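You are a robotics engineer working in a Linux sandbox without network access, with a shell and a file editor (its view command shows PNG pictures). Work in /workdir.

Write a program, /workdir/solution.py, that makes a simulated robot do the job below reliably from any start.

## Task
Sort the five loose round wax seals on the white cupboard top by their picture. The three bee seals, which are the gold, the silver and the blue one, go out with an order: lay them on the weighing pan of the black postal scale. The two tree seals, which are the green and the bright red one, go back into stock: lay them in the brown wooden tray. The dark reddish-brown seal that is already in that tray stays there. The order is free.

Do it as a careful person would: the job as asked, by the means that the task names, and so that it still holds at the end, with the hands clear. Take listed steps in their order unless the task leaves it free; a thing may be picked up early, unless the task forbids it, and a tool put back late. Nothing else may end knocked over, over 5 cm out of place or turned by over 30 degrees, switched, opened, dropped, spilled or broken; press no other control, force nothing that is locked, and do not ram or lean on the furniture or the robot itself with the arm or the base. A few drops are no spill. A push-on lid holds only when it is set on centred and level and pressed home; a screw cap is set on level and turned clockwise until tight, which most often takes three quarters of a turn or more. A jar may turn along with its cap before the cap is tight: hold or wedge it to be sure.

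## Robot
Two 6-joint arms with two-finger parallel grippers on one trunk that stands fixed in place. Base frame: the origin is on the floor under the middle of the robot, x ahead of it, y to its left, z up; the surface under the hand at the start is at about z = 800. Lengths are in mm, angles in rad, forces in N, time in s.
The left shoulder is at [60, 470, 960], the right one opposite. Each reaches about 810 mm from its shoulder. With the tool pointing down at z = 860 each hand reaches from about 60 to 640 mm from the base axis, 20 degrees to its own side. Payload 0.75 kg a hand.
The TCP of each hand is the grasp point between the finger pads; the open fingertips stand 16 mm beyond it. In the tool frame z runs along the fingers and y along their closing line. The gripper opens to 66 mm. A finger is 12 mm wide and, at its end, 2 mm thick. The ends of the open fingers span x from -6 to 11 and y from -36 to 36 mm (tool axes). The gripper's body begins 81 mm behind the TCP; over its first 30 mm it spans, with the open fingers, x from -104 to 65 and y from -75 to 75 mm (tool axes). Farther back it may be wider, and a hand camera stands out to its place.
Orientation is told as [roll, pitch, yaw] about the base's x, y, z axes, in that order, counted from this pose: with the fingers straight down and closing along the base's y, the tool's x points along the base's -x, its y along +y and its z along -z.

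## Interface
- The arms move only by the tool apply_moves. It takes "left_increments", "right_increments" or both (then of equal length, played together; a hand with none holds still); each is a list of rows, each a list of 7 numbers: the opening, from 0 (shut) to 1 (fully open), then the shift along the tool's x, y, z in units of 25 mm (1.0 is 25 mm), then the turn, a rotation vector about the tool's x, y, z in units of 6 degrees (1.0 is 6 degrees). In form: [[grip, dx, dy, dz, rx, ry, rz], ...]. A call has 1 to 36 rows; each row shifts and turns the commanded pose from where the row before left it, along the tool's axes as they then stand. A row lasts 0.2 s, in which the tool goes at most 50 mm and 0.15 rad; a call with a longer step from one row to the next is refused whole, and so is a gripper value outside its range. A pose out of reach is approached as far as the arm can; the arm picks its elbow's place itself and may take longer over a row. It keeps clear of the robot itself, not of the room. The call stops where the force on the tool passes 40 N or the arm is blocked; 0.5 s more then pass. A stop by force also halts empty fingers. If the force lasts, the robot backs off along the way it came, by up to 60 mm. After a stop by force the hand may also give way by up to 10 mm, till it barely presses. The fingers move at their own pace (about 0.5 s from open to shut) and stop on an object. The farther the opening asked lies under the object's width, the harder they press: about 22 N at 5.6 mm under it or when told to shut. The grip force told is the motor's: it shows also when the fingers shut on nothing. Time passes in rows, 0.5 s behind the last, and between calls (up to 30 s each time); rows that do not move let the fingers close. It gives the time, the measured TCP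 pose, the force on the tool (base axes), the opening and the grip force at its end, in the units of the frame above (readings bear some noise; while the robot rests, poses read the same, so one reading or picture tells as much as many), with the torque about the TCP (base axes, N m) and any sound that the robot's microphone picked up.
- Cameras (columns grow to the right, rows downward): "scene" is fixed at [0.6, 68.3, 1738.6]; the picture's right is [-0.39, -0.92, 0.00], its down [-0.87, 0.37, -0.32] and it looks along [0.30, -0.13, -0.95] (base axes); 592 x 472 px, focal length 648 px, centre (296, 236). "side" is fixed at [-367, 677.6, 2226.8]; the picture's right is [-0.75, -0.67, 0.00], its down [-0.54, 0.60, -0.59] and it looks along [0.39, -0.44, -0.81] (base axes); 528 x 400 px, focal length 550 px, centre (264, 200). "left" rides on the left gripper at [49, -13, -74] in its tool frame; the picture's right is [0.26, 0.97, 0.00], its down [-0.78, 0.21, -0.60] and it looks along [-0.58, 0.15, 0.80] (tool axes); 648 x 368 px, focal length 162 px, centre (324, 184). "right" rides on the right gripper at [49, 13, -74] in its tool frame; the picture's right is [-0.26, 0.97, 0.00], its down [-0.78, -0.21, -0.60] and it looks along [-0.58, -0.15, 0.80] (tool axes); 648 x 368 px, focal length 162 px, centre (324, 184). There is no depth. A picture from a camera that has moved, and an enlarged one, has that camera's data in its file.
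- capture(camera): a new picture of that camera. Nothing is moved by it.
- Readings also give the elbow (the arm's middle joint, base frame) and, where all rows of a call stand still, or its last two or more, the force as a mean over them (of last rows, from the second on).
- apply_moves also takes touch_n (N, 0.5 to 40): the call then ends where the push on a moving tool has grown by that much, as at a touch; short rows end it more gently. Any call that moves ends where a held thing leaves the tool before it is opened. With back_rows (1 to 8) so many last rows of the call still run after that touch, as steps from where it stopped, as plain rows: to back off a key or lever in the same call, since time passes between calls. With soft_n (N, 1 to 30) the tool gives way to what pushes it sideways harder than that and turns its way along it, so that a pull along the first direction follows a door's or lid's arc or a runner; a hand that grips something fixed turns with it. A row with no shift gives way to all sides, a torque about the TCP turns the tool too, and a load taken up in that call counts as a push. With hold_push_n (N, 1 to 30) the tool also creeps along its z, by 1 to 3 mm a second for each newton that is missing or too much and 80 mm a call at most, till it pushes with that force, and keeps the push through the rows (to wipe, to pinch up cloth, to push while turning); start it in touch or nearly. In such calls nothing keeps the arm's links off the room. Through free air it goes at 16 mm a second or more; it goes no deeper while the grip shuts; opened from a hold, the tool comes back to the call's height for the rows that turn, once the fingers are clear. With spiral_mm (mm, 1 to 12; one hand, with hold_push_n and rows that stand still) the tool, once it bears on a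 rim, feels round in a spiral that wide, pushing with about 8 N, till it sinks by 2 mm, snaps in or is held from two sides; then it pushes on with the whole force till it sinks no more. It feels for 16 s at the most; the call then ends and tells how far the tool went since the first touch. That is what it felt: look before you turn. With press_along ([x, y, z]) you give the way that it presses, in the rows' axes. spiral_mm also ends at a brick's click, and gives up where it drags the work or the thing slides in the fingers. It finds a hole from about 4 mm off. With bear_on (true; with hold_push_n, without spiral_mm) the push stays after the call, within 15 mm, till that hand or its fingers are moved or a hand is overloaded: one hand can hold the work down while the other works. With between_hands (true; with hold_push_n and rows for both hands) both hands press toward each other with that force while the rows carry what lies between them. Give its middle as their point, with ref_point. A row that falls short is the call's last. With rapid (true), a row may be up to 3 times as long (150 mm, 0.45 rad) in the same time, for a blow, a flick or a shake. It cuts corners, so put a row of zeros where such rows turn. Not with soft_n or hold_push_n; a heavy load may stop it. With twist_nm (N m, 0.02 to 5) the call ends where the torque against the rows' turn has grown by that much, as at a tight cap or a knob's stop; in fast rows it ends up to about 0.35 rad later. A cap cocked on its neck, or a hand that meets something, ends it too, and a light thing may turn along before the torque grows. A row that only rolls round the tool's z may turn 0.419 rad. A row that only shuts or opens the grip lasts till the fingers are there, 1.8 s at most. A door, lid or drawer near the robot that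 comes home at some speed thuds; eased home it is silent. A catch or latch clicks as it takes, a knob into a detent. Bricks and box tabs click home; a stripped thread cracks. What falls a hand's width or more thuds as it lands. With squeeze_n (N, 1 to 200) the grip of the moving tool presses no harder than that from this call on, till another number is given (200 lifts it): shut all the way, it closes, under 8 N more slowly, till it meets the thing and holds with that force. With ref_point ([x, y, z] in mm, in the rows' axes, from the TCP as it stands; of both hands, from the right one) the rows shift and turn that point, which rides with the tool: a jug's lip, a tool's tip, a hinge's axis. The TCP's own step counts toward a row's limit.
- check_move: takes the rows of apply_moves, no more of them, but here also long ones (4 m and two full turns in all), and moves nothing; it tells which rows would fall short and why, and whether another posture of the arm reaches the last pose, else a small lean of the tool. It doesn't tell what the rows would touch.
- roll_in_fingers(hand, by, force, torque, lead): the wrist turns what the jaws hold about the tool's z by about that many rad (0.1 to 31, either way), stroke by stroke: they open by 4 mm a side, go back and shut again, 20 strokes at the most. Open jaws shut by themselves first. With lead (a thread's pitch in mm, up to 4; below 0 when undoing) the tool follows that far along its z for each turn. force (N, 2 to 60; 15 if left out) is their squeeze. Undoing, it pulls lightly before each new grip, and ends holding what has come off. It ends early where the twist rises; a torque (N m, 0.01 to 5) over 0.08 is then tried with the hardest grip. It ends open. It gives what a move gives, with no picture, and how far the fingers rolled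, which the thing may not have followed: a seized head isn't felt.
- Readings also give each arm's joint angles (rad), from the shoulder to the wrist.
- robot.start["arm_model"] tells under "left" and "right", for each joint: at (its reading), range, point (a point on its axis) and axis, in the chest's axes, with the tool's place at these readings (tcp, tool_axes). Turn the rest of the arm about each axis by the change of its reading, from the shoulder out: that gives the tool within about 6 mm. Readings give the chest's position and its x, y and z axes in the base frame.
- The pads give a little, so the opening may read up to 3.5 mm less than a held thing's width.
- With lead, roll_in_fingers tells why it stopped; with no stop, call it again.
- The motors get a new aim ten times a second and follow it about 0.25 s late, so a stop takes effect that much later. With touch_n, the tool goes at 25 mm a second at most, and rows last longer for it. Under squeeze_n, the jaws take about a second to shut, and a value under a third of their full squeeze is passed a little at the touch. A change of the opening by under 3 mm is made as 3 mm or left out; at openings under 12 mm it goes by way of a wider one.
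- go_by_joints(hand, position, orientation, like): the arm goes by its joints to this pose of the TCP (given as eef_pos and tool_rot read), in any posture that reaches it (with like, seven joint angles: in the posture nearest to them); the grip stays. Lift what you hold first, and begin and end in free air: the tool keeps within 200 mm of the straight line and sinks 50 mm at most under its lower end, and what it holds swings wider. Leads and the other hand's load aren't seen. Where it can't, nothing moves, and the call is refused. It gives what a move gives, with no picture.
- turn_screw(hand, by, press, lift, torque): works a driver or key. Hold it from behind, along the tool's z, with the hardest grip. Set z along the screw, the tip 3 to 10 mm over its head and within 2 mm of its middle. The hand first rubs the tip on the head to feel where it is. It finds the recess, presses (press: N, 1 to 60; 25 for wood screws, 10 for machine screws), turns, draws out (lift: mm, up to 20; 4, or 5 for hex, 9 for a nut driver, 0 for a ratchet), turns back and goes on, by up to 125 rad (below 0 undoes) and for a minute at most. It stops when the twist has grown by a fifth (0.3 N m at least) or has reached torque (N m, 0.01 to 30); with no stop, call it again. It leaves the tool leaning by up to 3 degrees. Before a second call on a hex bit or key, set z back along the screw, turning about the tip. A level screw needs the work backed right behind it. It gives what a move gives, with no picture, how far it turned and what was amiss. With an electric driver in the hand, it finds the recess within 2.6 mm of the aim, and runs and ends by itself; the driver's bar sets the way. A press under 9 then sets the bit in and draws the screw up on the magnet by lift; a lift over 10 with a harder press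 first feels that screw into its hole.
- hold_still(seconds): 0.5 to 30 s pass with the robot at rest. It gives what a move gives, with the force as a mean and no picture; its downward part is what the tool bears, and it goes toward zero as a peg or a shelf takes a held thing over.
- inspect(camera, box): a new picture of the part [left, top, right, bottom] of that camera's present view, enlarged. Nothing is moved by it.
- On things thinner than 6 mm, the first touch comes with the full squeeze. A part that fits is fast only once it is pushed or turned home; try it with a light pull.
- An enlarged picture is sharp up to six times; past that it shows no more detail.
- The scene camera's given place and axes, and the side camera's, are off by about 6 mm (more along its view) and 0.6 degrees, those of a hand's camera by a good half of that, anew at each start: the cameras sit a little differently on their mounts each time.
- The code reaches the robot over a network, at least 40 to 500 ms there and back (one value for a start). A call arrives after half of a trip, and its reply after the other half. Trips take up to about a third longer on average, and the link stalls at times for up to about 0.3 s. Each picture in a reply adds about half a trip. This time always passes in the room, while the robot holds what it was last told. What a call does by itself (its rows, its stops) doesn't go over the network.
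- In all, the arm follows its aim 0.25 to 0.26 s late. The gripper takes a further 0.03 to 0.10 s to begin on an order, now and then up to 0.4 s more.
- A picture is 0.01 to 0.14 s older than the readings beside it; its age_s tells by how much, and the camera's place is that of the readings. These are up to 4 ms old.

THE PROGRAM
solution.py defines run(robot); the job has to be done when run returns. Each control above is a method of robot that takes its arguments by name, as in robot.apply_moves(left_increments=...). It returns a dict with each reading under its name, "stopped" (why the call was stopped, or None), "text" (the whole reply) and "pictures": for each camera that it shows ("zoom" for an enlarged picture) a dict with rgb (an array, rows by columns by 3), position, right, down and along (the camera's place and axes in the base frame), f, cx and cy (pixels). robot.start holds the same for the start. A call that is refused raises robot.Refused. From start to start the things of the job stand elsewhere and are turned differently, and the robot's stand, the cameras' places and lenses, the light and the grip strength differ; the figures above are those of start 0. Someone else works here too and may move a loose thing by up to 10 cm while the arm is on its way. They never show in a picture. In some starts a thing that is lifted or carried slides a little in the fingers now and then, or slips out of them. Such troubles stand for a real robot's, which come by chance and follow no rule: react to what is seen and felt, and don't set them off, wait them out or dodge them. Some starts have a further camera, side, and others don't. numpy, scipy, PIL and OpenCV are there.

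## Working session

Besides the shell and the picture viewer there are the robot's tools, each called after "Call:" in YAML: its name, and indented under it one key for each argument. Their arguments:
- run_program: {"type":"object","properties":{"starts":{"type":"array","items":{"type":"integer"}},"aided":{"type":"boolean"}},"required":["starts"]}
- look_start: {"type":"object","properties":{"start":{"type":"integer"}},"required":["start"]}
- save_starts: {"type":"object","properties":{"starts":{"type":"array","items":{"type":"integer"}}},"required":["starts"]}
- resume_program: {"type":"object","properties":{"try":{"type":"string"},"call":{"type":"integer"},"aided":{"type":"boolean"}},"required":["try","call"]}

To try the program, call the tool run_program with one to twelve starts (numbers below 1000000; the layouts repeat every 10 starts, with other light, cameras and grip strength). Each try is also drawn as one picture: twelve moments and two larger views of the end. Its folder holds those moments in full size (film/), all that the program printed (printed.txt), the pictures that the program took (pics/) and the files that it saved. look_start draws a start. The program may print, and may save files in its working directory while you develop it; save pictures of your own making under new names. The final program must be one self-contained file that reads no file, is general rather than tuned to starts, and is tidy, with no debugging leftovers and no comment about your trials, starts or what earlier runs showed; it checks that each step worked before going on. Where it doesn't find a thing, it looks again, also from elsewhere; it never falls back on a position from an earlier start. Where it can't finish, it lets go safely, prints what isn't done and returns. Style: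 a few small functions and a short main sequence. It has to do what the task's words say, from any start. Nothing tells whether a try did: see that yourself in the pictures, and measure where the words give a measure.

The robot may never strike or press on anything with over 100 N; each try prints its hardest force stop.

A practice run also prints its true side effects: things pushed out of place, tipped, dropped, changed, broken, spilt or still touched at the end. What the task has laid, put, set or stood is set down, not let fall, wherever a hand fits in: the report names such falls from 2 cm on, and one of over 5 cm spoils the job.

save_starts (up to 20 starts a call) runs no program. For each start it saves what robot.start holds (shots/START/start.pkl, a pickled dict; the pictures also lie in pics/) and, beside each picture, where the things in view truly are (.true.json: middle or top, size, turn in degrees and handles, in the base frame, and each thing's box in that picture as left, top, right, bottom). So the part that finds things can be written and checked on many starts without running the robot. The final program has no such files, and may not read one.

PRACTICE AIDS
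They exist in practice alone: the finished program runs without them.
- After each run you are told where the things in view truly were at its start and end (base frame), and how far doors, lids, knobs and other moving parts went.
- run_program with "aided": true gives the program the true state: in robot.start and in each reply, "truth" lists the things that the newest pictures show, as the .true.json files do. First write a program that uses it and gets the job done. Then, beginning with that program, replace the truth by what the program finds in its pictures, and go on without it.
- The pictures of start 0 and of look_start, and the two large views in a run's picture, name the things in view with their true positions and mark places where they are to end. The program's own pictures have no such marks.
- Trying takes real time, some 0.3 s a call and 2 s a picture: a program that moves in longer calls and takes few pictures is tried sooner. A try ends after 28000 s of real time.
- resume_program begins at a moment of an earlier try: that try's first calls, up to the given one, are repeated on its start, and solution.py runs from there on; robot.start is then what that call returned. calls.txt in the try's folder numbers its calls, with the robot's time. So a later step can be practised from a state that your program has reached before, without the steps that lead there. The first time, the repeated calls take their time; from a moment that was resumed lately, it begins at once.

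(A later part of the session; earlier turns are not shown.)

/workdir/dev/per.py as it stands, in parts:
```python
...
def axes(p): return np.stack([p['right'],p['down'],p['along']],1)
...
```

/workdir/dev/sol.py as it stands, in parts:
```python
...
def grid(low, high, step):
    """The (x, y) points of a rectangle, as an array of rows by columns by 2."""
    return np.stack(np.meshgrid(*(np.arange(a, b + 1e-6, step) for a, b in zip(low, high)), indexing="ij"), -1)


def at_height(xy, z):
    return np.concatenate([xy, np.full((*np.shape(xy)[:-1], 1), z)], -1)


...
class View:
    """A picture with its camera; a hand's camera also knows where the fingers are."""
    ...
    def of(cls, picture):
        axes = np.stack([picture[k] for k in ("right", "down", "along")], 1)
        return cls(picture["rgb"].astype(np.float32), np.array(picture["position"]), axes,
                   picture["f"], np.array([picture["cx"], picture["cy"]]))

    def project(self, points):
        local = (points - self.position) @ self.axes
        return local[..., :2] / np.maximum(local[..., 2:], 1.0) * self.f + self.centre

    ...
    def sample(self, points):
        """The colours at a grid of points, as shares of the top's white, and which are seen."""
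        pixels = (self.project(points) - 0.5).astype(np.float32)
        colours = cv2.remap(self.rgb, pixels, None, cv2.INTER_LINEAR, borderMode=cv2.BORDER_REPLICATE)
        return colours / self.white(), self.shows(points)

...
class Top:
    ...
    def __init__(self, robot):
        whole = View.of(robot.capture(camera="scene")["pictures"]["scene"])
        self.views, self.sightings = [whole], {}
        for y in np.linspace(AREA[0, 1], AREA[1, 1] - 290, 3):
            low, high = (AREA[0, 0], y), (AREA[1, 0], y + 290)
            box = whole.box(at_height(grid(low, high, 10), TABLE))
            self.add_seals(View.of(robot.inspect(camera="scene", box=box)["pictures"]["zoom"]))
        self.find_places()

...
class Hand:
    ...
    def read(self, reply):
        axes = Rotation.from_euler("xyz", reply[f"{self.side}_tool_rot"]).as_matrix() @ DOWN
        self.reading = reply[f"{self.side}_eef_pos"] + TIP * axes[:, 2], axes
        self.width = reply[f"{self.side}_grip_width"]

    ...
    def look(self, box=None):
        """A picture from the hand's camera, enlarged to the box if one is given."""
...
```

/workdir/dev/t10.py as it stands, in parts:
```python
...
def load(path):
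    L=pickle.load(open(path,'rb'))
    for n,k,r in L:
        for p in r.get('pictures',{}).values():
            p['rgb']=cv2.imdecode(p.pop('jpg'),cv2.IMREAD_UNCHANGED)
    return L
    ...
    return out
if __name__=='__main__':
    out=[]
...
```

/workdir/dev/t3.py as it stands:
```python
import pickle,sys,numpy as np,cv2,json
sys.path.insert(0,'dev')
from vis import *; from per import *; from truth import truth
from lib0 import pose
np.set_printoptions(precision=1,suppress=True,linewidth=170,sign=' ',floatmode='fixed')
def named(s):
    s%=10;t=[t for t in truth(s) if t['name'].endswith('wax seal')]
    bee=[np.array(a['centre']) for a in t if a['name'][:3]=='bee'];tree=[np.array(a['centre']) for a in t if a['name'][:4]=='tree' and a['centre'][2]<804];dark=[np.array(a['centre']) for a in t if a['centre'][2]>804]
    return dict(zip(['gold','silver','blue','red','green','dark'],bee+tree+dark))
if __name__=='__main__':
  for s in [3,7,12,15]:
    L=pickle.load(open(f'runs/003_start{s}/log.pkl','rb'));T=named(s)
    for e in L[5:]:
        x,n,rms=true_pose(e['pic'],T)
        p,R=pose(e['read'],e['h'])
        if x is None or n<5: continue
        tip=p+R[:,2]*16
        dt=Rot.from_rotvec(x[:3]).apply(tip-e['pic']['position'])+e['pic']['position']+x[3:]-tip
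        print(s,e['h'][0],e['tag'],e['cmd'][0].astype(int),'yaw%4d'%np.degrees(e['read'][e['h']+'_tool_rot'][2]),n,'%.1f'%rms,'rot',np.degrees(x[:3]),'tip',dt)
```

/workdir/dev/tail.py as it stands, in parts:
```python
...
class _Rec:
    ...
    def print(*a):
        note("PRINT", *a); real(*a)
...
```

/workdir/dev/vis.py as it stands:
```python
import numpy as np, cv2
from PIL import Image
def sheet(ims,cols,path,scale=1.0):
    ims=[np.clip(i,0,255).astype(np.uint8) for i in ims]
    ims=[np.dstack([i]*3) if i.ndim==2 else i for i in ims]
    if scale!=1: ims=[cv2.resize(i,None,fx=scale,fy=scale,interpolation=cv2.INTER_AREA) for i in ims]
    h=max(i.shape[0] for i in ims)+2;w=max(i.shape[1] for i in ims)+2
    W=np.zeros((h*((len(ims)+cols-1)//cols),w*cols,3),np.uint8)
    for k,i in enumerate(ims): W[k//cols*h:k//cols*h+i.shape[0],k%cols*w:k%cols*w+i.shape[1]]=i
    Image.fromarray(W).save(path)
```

View /workdir/runs/006_start1/film.png

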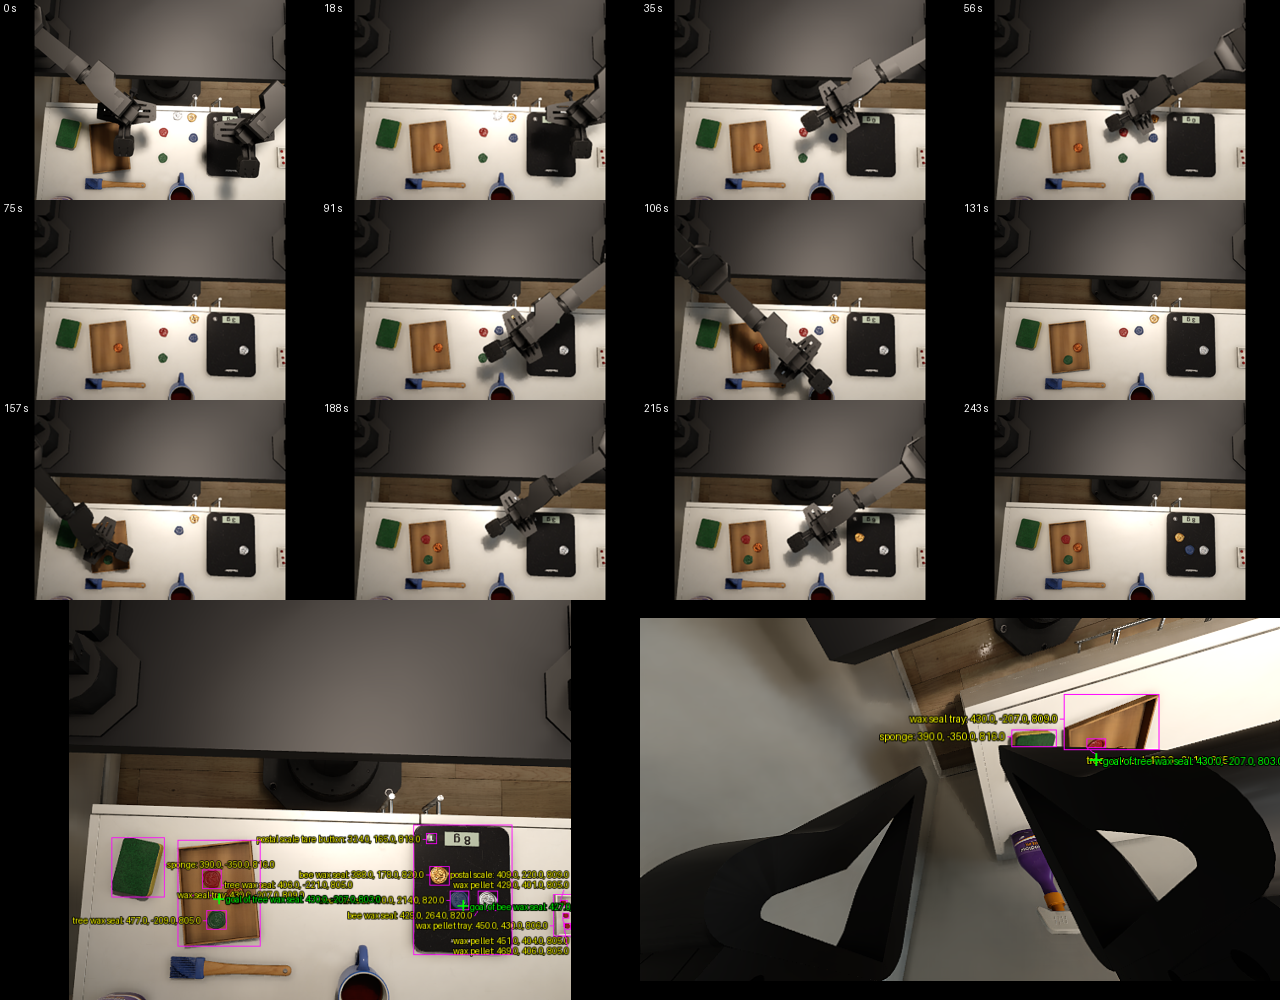

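```bash
cd /workdir && cat > dev/show.py <<'E'
import sys,pickle,cv2,numpy as np
sys.path.insert(0,'/workdir/dev')
from vis import sheet
# usage: show.py cols scale run:call,call ...
ims=[]
for a in sys.argv[3:]:
    r,cs=a.split(':');L=pickle.load(open(f'/workdir/runs/{r}/log.pkl','rb'))
    for c in cs.split(','):
        p=list(L[int(c)][2]['pictures'].values())[0];im=cv2.imdecode(p['jpg'],cv2.IMREAD_UNCHANGED).copy()
        cv2.putText(im,f'{r[4:]} {c}',(5,20),0,0.7,(255,0,255),2);ims.append(im)
sheet(ims,int(sys.argv[1]),'/tmp/a.png',float(sys.argv[2]))
E
python dev/show.py 3 0.8 006_start1:20,23,25,44,46,49,54,87,89,92,97,35
```

```text
(no output)
```

View /tmp/a.png

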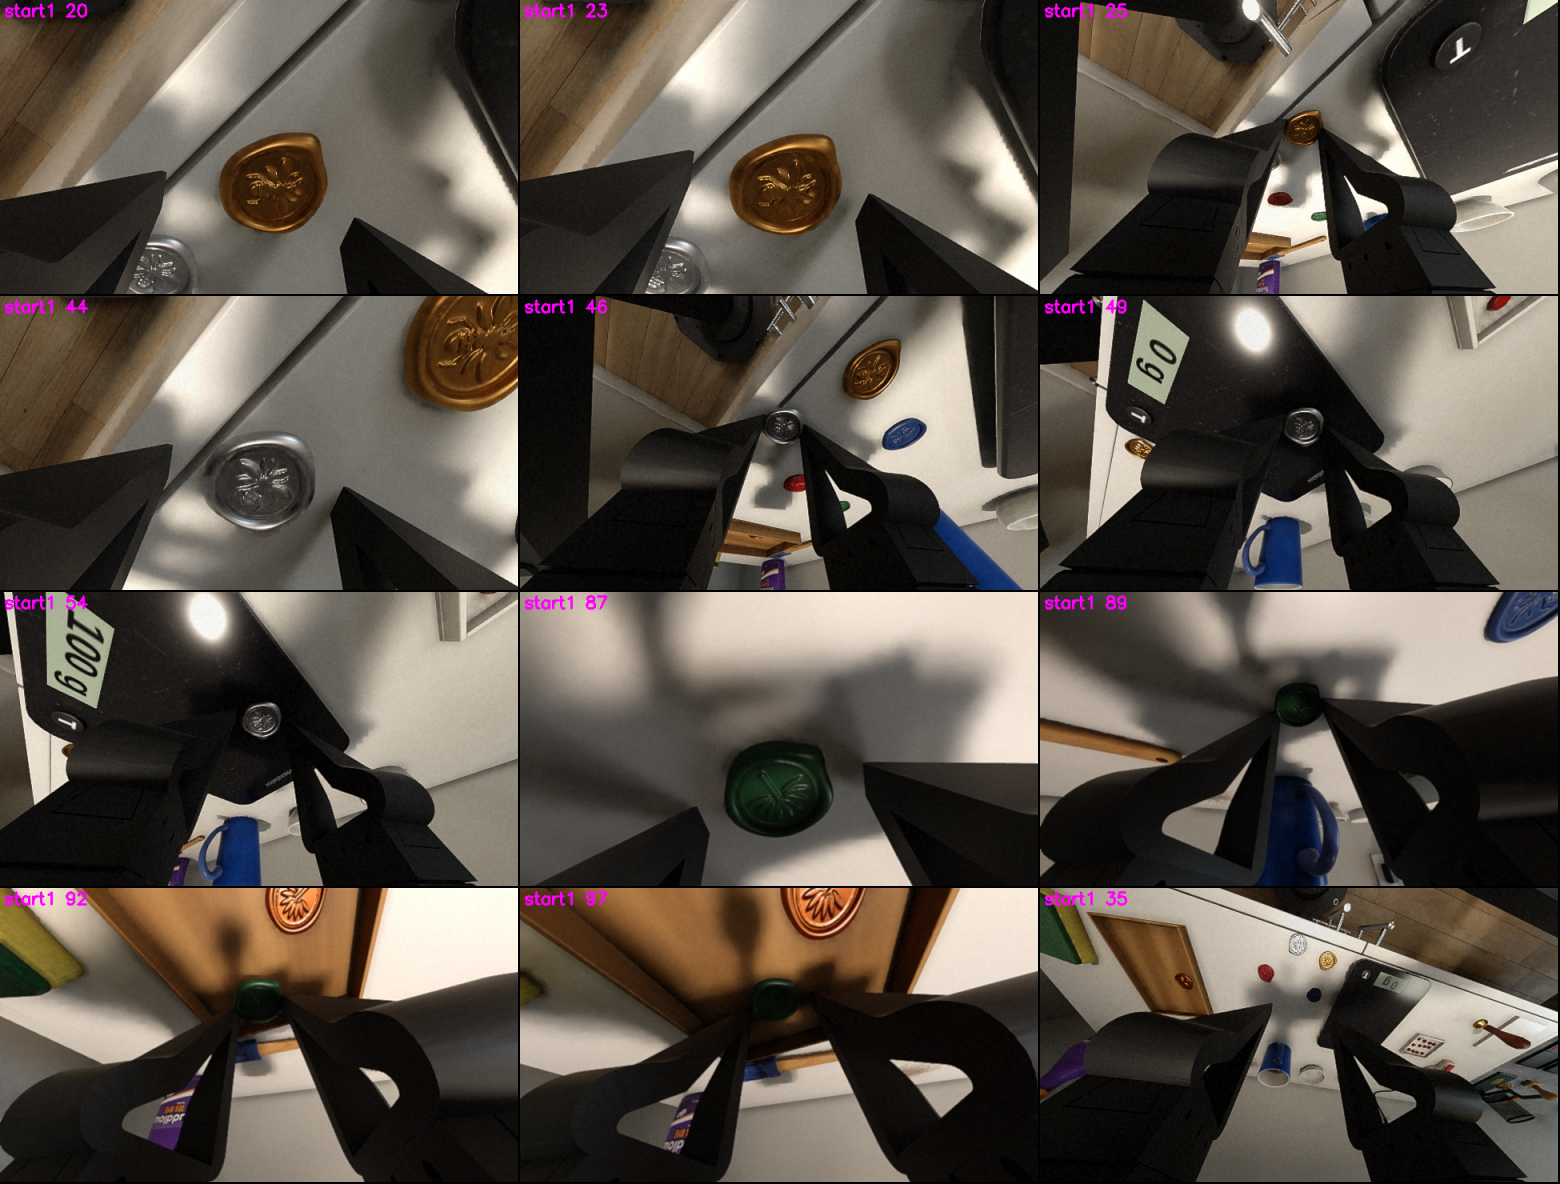

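```bash
cd /workdir && grep -v -e "place " -e "seals {" runs/006_start1/trace.txt | cut -c1-170 | sed -e 's/ None$//' | awk -F'[][]' '$2>=111' | grep -v -e "1030\.\]" -e "950\. \]" | head -70; python - <<'E'
import sys,pickle,numpy as np
sys.path.insert(0,'/workdir/dev')
import sol
from t10 import load
from vis import sheet
ims=[]
for s in [3,4,7,8,12,15]:
    L=pickle.load(open(f'runs/003_start{s}/log.pkl','rb'));v=sol.View.of(L[2]['pic'])
    ims.append(v.sample(sol.at_height(sol.grid((200,-140),(400,160),0.7),800))[0]*200)
for s in [0,1]:
    L=load(f'runs/006_start{s}/log.pkl');v=sol.View.of(L[5][2]['pictures']['zoom'])
    ims.append(v.sample(sol.at_height(sol.grid((200,-140),(400,160),0.7),800))[0]*200)
sheet(ims,4,'/tmp/a.png',0.95)
E
```

```text
[111] drive right 145.40 cmd [372.9 -16.1 798.2] read [376.7 -16.  803.3] true [360.6 -17.1 802.7] tilt [-0.1  0.4] F [2.0, 2.5, 5.4] w 50.50
[112] drive right 146.60 cmd [372.9 -16.1 795.7] read [375.9 -16.3 799.4] true [359.9 -17.5 798.8] tilt [0.1 0.5] F [-0.7, -2.1, 6.4] w 50.50
[113] drive right 147.80 cmd [372.9 -16.1 793.2] read [375.9 -16.3 799.4] true [359.9 -17.5 798.8] tilt [0.1 0.5] F [1.0, 0.2, 9.0] w 50.50
[114] locate right ['red'] ['red'] 0.01 [-16.3  -0.7  -0.6] [0.7 0.3 0.3]
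[114] at touch [-0.5 -1.3 -0.6]
[115] drive right 149.30 cmd [372.9 -16.1 793.2] read [375.8 -15.8 799.6] true [359.5 -16.6 799. ] tilt [0.1 0.5] F [-5.3, -7.7, 6.0] w 30.00
[115] gripped 30.00
[117] drive right 151.70 cmd [377.1 -16.  848.6] read [375.2 -21.1 824.7] true [358.9 -21.8 824.1] tilt [2.8 0.9] F [-0.6, 0.3, -8.0] w 30.00
[118] drive right 154.90 cmd [ 407.9 -222.4  848.6] read [ 406.2 -222.5  836.3] true [ 389.8 -223.2  835.7] tilt [1.4 1.5] F [14.7, 10.5, -3.8] w 30.00
[120] drive right 157.00 cmd [ 407.9 -222.4  806.6] read [ 409.5 -220.   811.1] true [ 393.2 -220.8  810.5] tilt [-0.5  0.4] F [2.6, 2.6, 4.7] w 30.00
[121] drive right 158.20 cmd [ 406.2 -224.8  801.1] read [ 407.6 -221.4  804.9] true [ 391.3 -222.2  804.3] tilt [-0.4  0.4] F [2.5, 2.4, 5.6] w 30.00
[122] drive right 159.40 cmd [ 406.2 -224.8  798.6] read [ 407.6 -221.3  803.2] true [ 391.3 -222.1  802.6] tilt [-0.5  0.4] F [1.9, 2.4, 8.1] w 30.00
[123] drive right 160.60 cmd [ 406.2 -224.8  796.1] read [ 408.1 -221.1  803. ] true [ 391.7 -221.8  802.4] tilt [-0.6  0.4] F [0.3, 0.5, 12.4] w 30.00
[124] drive right 162.90 cmd [ 406.2 -224.8  796.1] read [ 408.8 -221.3  803.3] true [ 392.5 -222.1  802.7] tilt [-0.6  0.2] F [-1.2, -2.3, 0.0] w 42.20
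[132] drive left 173.90 cmd [350.  50. 985.] read [350.3  50.4 990. ] true [338.9  50.9 989.8] tilt [ 0.3 -1. ] F [-14.2, 21.9, -8.9] w 50.50
[133] locate left ['blue', 'gold', 'red'] ['blue', 'gold', 'red'] 0.58 [-9.6 -2.  -1.9] [-0.2  0.3  0.8]
[133] ===== gold
[133] grasp (12.00 9.91 133.19 -56.54 0)
[133] spot (16.45 18.34 [374.5 177.5 818. ])
[134] drive left 178.00 cmd [320.5  92.4 916.9] read [320.6  92.8 907.4] true [311.   90.8 905.5] tilt [ 1.4 -0.2] F [13.0, -18.0, 0.0] w 50.50
[135] drive left 179.60 cmd [320.5  92.4 848.9] read [321.9  90.7 858.6] true [312.3  88.7 856.7] tilt [-1.  -0.2] F [1.6, -1.3, 6.6] w 50.50
[136] locate left ['blue', 'gold'] ['blue', 'gold'] 0.77 [-12.1  -0.3  -0. ] [-0.5  0.1  0.2]
[137] drive left 181.20 cmd [321.7  92.5 810.7] read [323.1  88.9 821.1] true [311.   88.6 821.1] tilt [-0.9 -0.2] F [2.0, -2.3, 6.3] w 50.50
[138] locate left ['gold'] ['gold'] 0.11 [-13.8  -0.6  -0.3] [-0.5  0.1  0.2]
[138] way [  1.6   2.1 -20.5]
[139] drive left 182.90 cmd [323.3  94.6 792.2] read [323.6  90.8 800.9] true [309.8  90.2 800.6] tilt [-0.8 -0.2] F [0.5, -2.3, 6.1] w 50.50
[140] drive left 184.10 cmd [323.3  94.6 789.7] read [323.7  90.9 800.6] true [309.8  90.3 800.3] tilt [-0.8 -0.3] F [-2.2, 1.2, 11.4] w 50.50
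[141] locate left ['gold'] ['gold'] 0.00 [-14.1  -0.8  -0.4] [-0.5  0.1  0.2]
[141] at touch [-0.3  1.4  0. ]
[142] drive left 185.70 cmd [323.3  94.6 789.7] read [320.3  88.2 800.5] true [306.2  87.4 800.1] tilt [-0.8 -0.6] F [-2.2, -1.2, 10.7] w 30.00
[142] gripped 30.00
[144] drive left 188.10 cmd [320.4  88.1 848.4] read [317.9  93.  834.2] true [303.8  92.2 833.8] tilt [ 1.3 -0.5] F [0.3, 0.3, -9.6] w 30.00
[145] drive left 190.30 cmd [388.6 178.3 848.4] read [384.  176.7 838.7] true [369.9 175.9 838.3] tilt [ 1.2 -0.6] F [13.3, -13.3, -3.9] w 30.00
[147] drive left 192.00 cmd [388.6 178.3 821.4] read [388.1 174.4 829.7] true [374.  173.6 829.3] tilt [-0.8 -0.1] F [0.1, -1.8, 6.3] w 30.00
[148] drive left 193.40 cmd [389.1 182.2 812.1] read [389.  177.5 820.5] true [374.9 176.7 820.1] tilt [-0.8 -0.1] F [2.0, -2.6, 7.0] w 30.00
[149] drive left 194.60 cmd [389.1 182.2 809.6] read [389.  177.6 818.5] true [374.8 176.8 818.1] tilt [-1.  -0.1] F [2.0, -2.4, 7.8] w 30.00
[150] drive left 195.80 cmd [389.1 182.2 807.1] read [389.2 177.5 818.4] true [375.  176.7 818. ] tilt [-0.9 -0.1] F [-1.7, 0.2, 12.0] w 30.00
[151] drive left 198.10 cmd [389.1 182.2 807.1] read [389.8 178.  818.8] true [375.7 177.2 818.4] tilt [-1.   0.1] F [2.8, -1.5, 0.9] w 42.20
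[159] drive left 209.40 cmd [350.  50. 985.] read [349.5  50.5 989.1] true [335.3  49.6 988.7] tilt [-0.1 -1. ] F [-14.2, 21.2, -7.9] w 50.20
[160] locate left ['blue', 'red', 'gold'] ['blue', 'red', 'gold'] 1.24 [-11.   -3.1  -0.8] [ 0.2 -0.2  0.8]
[160] ===== blue
[160] grasp (12.00 11.00 67.00 -55.72 0)
[160] spot (15.55 16.15 [416.5 212.5 818. ])
[161] drive left 213.40 cmd [365.8  40.7 915.8] read [364.2  38.3 924.4] true [353.2  35.3 923.6] tilt [-0.8  0.2] F [0.2, -2.0, 6.1] w 50.20
[162] drive left 215.10 cmd [365.8  40.7 847.8] read [365.   37.3 856.5] true [354.   34.3 855.7] tilt [-0.8  0.2] F [1.3, -4.1, 6.4] w 50.20
[163] locate left ['blue'] ['blue'] 0.27 [-12.4  -0.7  -1.4] [ 0.3 -0.1  0.8]
[164] drive left 216.60 cmd [368.   41.5 812.8] read [367.2  37.6 821.5] true [354.8  36.9 820.1] tilt [-0.6  0.2] F [2.2, -4.5, 5.6] w 50.20
[165] locate left ['blue'] ['blue'] 0.02 [-13.   -0.2  -1.6] [ 0.3 -0.1  0.8]
[165] way [  0.4   0.4 -19.7]
[166] drive left 218.40 cmd [368.4  41.9 795.1] read [368.1  38.  804. ] true [355.1  37.8 802.4] tilt [-0.6  0.2] F [1.3, -3.5, 5.8] w 50.20
[167] drive left 219.60 cmd [368.4  41.9 792.6] read [368.3  37.8 801.5] true [355.3  37.6 799.9] tilt [-0.6  0.2] F [1.8, -4.0, 4.8] w 50.20
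[168] drive left 220.80 cmd [368.4  41.9 790.1] read [368.   38.2 800.8] true [354.9  38.  799.2] tilt [-0.5  0.1] F [1.0, -2.5, 10.0] w 50.20
[169] locate left ['blue'] ['blue'] 0.01 [-13.4  -0.6  -1.6] [ 0.3 -0.1  0.8]
[169] at touch [ 0.1  0.1 -1.3]
[170] drive left 222.30 cmd [368.4  41.9 790.1] read [366.1  36.3 800.5] true [352.7  35.8 798.9] tilt [-0.6 -0.3] F [0.6, -3.8, 10.0] w 30.40
[170] gripped 30.40
[172] drive left 224.70 cmd [366.2  36.  849.6] read [363.7  40.5 830.9] true [350.2  39.9 829.3] tilt [ 1.7 -0.3] F [-0.1, 0.8, -8.8] w 30.40
[173] drive left 227.70 cmd [429.9 213.1 849.6] read [426.4 211.5 838.9] true [412.9 210.9 837.3] tilt [ 0.3 -1.5] F [10.9, -8.1, -4.8] w 30.40
[175] drive left 229.40 cmd [429.9 213.1 822.6] read [430.  208.8 830.9] true [416.6 208.2 829.3] tilt [-0.8  0.6] F [2.4, -2.7, 6.4] w 30.40
[176] drive left 230.80 cmd [429.9 217.3 813.3] read [430.  212.3 820.8] true [416.6 211.7 819.2] tilt [-0.8  0.6] F [3.1, -1.6, 4.9] w 30.40
[177] drive left 232.00 cmd [429.9 217.3 810.8] read [430.1 212.3 818.7] true [416.7 211.7 817.1] tilt [-0.8  0.6] F [1.9, -2.2, 5.8] w 30.40
[178] drive left 233.20 cmd [429.9 217.3 808.3] read [430.2 212.3 818.5] true [416.8 211.7 816.9] tilt [-0.8  0.6] F [2.8, -2.0, 11.7] w 30.40
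[179] drive left 235.50 cmd [429.9 217.3 808.3] read [430.9 212.1 819. ] true [417.5 211.6 817.4] tilt [-0.9  0.7] F [7.0, -5.1, 1.3] w 42.20
[186] PRINT All five seals are sorted.
[186] cpu 16.20
```

View /tmp/a.png

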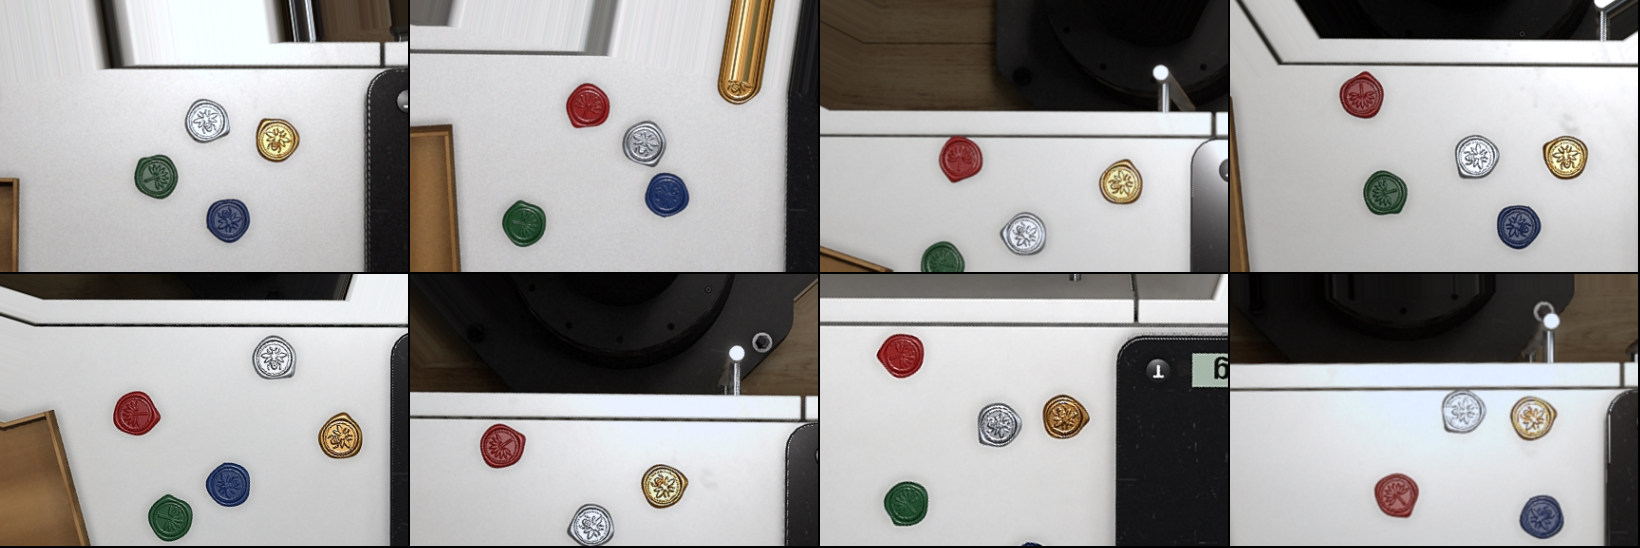

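```bash
cd /workdir && cat > dev/t11.py <<'E'
import sys,pickle,numpy as np,itertools,cv2
sys.path.insert(0,'/workdir/dev')
import sol
from sol import *
from t10 import load
from vis import sheet
np.set_printoptions(precision=2,suppress=True)
def fit(h,views):
    view=views[-1];tip,axes,opening=view.fingers
    corners = np.array([[7.8, 13.4, -20], [5, 2.2, 0], [5, 0.2, 0], [-4.6, 0.2, 0], [-13, 2.6, -20]]) + [0, opening / 2, 0]
    shares = np.linspace(0.1, 0.9, 10)[:, None]
    edges = [(corners[i] * [1, side, 1], corners[i + 1] * [1, side, 1], side) for side in (-1, 1) for i in (0, 2, 3)]
    outline = tip + np.concatenate([a + (b - a) * shares for a, b, _ in edges]) @ axes.T
    lines = [side * np.subtract(*view.project(tip + np.array([a, b]) @ axes.T)) for a, b, side in edges]
    outward = np.repeat([[dy, -dx] / np.hypot(dx, dy) for dx, dy in lines], len(shares), 0)
    greys=[np.log(v.rgb.mean(2)+10) for v in views]
    def contrast(mounts, blur):
        pixels = view.project(outline - (mounts @ axes.T)[:, None]) - 0.5
        steps=[]
        for g in greys:
            image = cv2.GaussianBlur(g, (0, 0), blur)
            out, inside = (map_coordinates(image, (pixels + s * 1.5 * blur * outward).T[::-1], order=1, mode="nearest") for s in (1, -1))
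            steps.append(np.tanh((out-inside)/0.6))
        return np.max(steps,0)
    mount = np.zeros(3)
    for span, step, blur in ((np.array([9, 9, 21]), 1.5, 4), (2, 0.5, 2), (0.8, 0.2, 1.5)):
        steps = np.array(list(itertools.product(*(np.arange(-s, s + 0.01, step) for s in span * np.ones(3)))))
        mounts = mount + steps @ h.camera_axes.T
        c = contrast(mounts, blur);k=c.mean(0).argmax()
        mount = mounts[k]
    im=view.rgb.copy()
    for p in view.project(outline-mount@axes.T): cv2.circle(im,(int(p[0]),int(p[1])),2,(255,0,0),-1)
    return mount,c[:,k].reshape(6,10).mean(1),im
if __name__=='__main__':
  ims=[]
  for run,side,calls in (('006_start0','left',[8,10,12,14,16]),('006_start1','left',[8,10,12,14]),('006_start1','right',[76,78])):
    L=load(f'runs/{run}/log.pkl')
    class Rb: start=L[0][2]
    r=Rb();h=sol.Hand(r,side);V=[]
    for c in calls:
        h.read(L[c-1][2]);r.inspect=lambda camera,box:L[c][2];V.append(h.look([0]))
        m,q,im=fit(h,V[-1:]);m2,q2,_=fit(h,V);ims.append(im);print(run,side,c,m,q,'| all',m2,q2)
  sheet(ims,4,'/tmp/a.png',0.62)
E
python dev/t11.py
```

```text
006_start0 left 8 [  3.73   0.07 -14.53] [ 0.92  0.74  0.72  0.07  0.03  0.07] | all [  3.73   0.07 -14.53] [ 0.92  0.74  0.72  0.07  0.03  0.07]
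006_start0 left 10 [  8.21   1.17 -23.98] [ 0.25  0.80  0.76 -0.02  0.44  0.07] | all [  7.89   1.05 -23.94] [ 0.91  0.67  0.82  0.00  0.42  0.16]
006_start0 left 12 [-1.10 -1.05 -3.46] [ 0.96  0.89  0.87 -0.04  0.04  0.97] | all [-1.30 -1.20 -3.58] [ 0.96  0.84  0.97  0.20  0.03  0.84]
006_start0 left 14 [-3.34  0.89  0.29] [-0.00  0.07  0.57  0.50  0.97  0.98] | all [-1.14 -1.04 -4.24] [ 0.90  0.89  0.93  0.63  0.97  0.98]
006_start0 left 16 [-1.10 -1.05 -4.46] [ 0.93  0.94  0.86  0.76  0.97  0.97] | all [-1.14 -1.04 -4.24] [ 0.96  0.95  0.94  0.79  0.97  0.98]
006_start1 left 8 [  7.37  -1.66 -20.68] [ 0.88  0.68  0.84 -0.03  0.96  0.05] | all [  7.37  -1.66 -20.68] [ 0.88  0.68  0.84 -0.03  0.96  0.05]
006_start1 left 10 [-0.72 -3.22 -3.52] [ 0.93  0.59  0.93  0.50  1.00  0.79] | all [-0.72 -3.22 -3.52] [ 0.93  0.78  0.95  0.52  1.00  0.82]
006_start1 left 12 [-0.66 -3.14 -2.74] [ 0.81  0.83  0.90  0.02 -0.01  0.84] | all [-0.92 -3.17 -2.92] [ 0.94  0.84  0.92  0.49  1.00  0.98]
006_start1 left 14 [-2.94 -1.49  0.79] [ 0.09  0.08  0.55  0.96  0.99  1.00] | all [-0.95 -3.16 -2.70] [ 0.96  0.85  0.91  0.88  1.00  0.99]
006_start1 right 76 [-13.07  -3.66   7.35] [ 0.02  0.56  0.61  0.86  0.96  0.99] | all [-13.07  -3.66   7.35] [ 0.02  0.56  0.61  0.86  0.96  0.99]
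006_start1 right 78 [-13.19  -3.69   8.01] [ 0.78  0.88  0.98  0.95  0.68  0.96] | all [-13.19  -3.69   8.01] [ 0.78  0.88  0.98  0.95  0.99  0.96]
```

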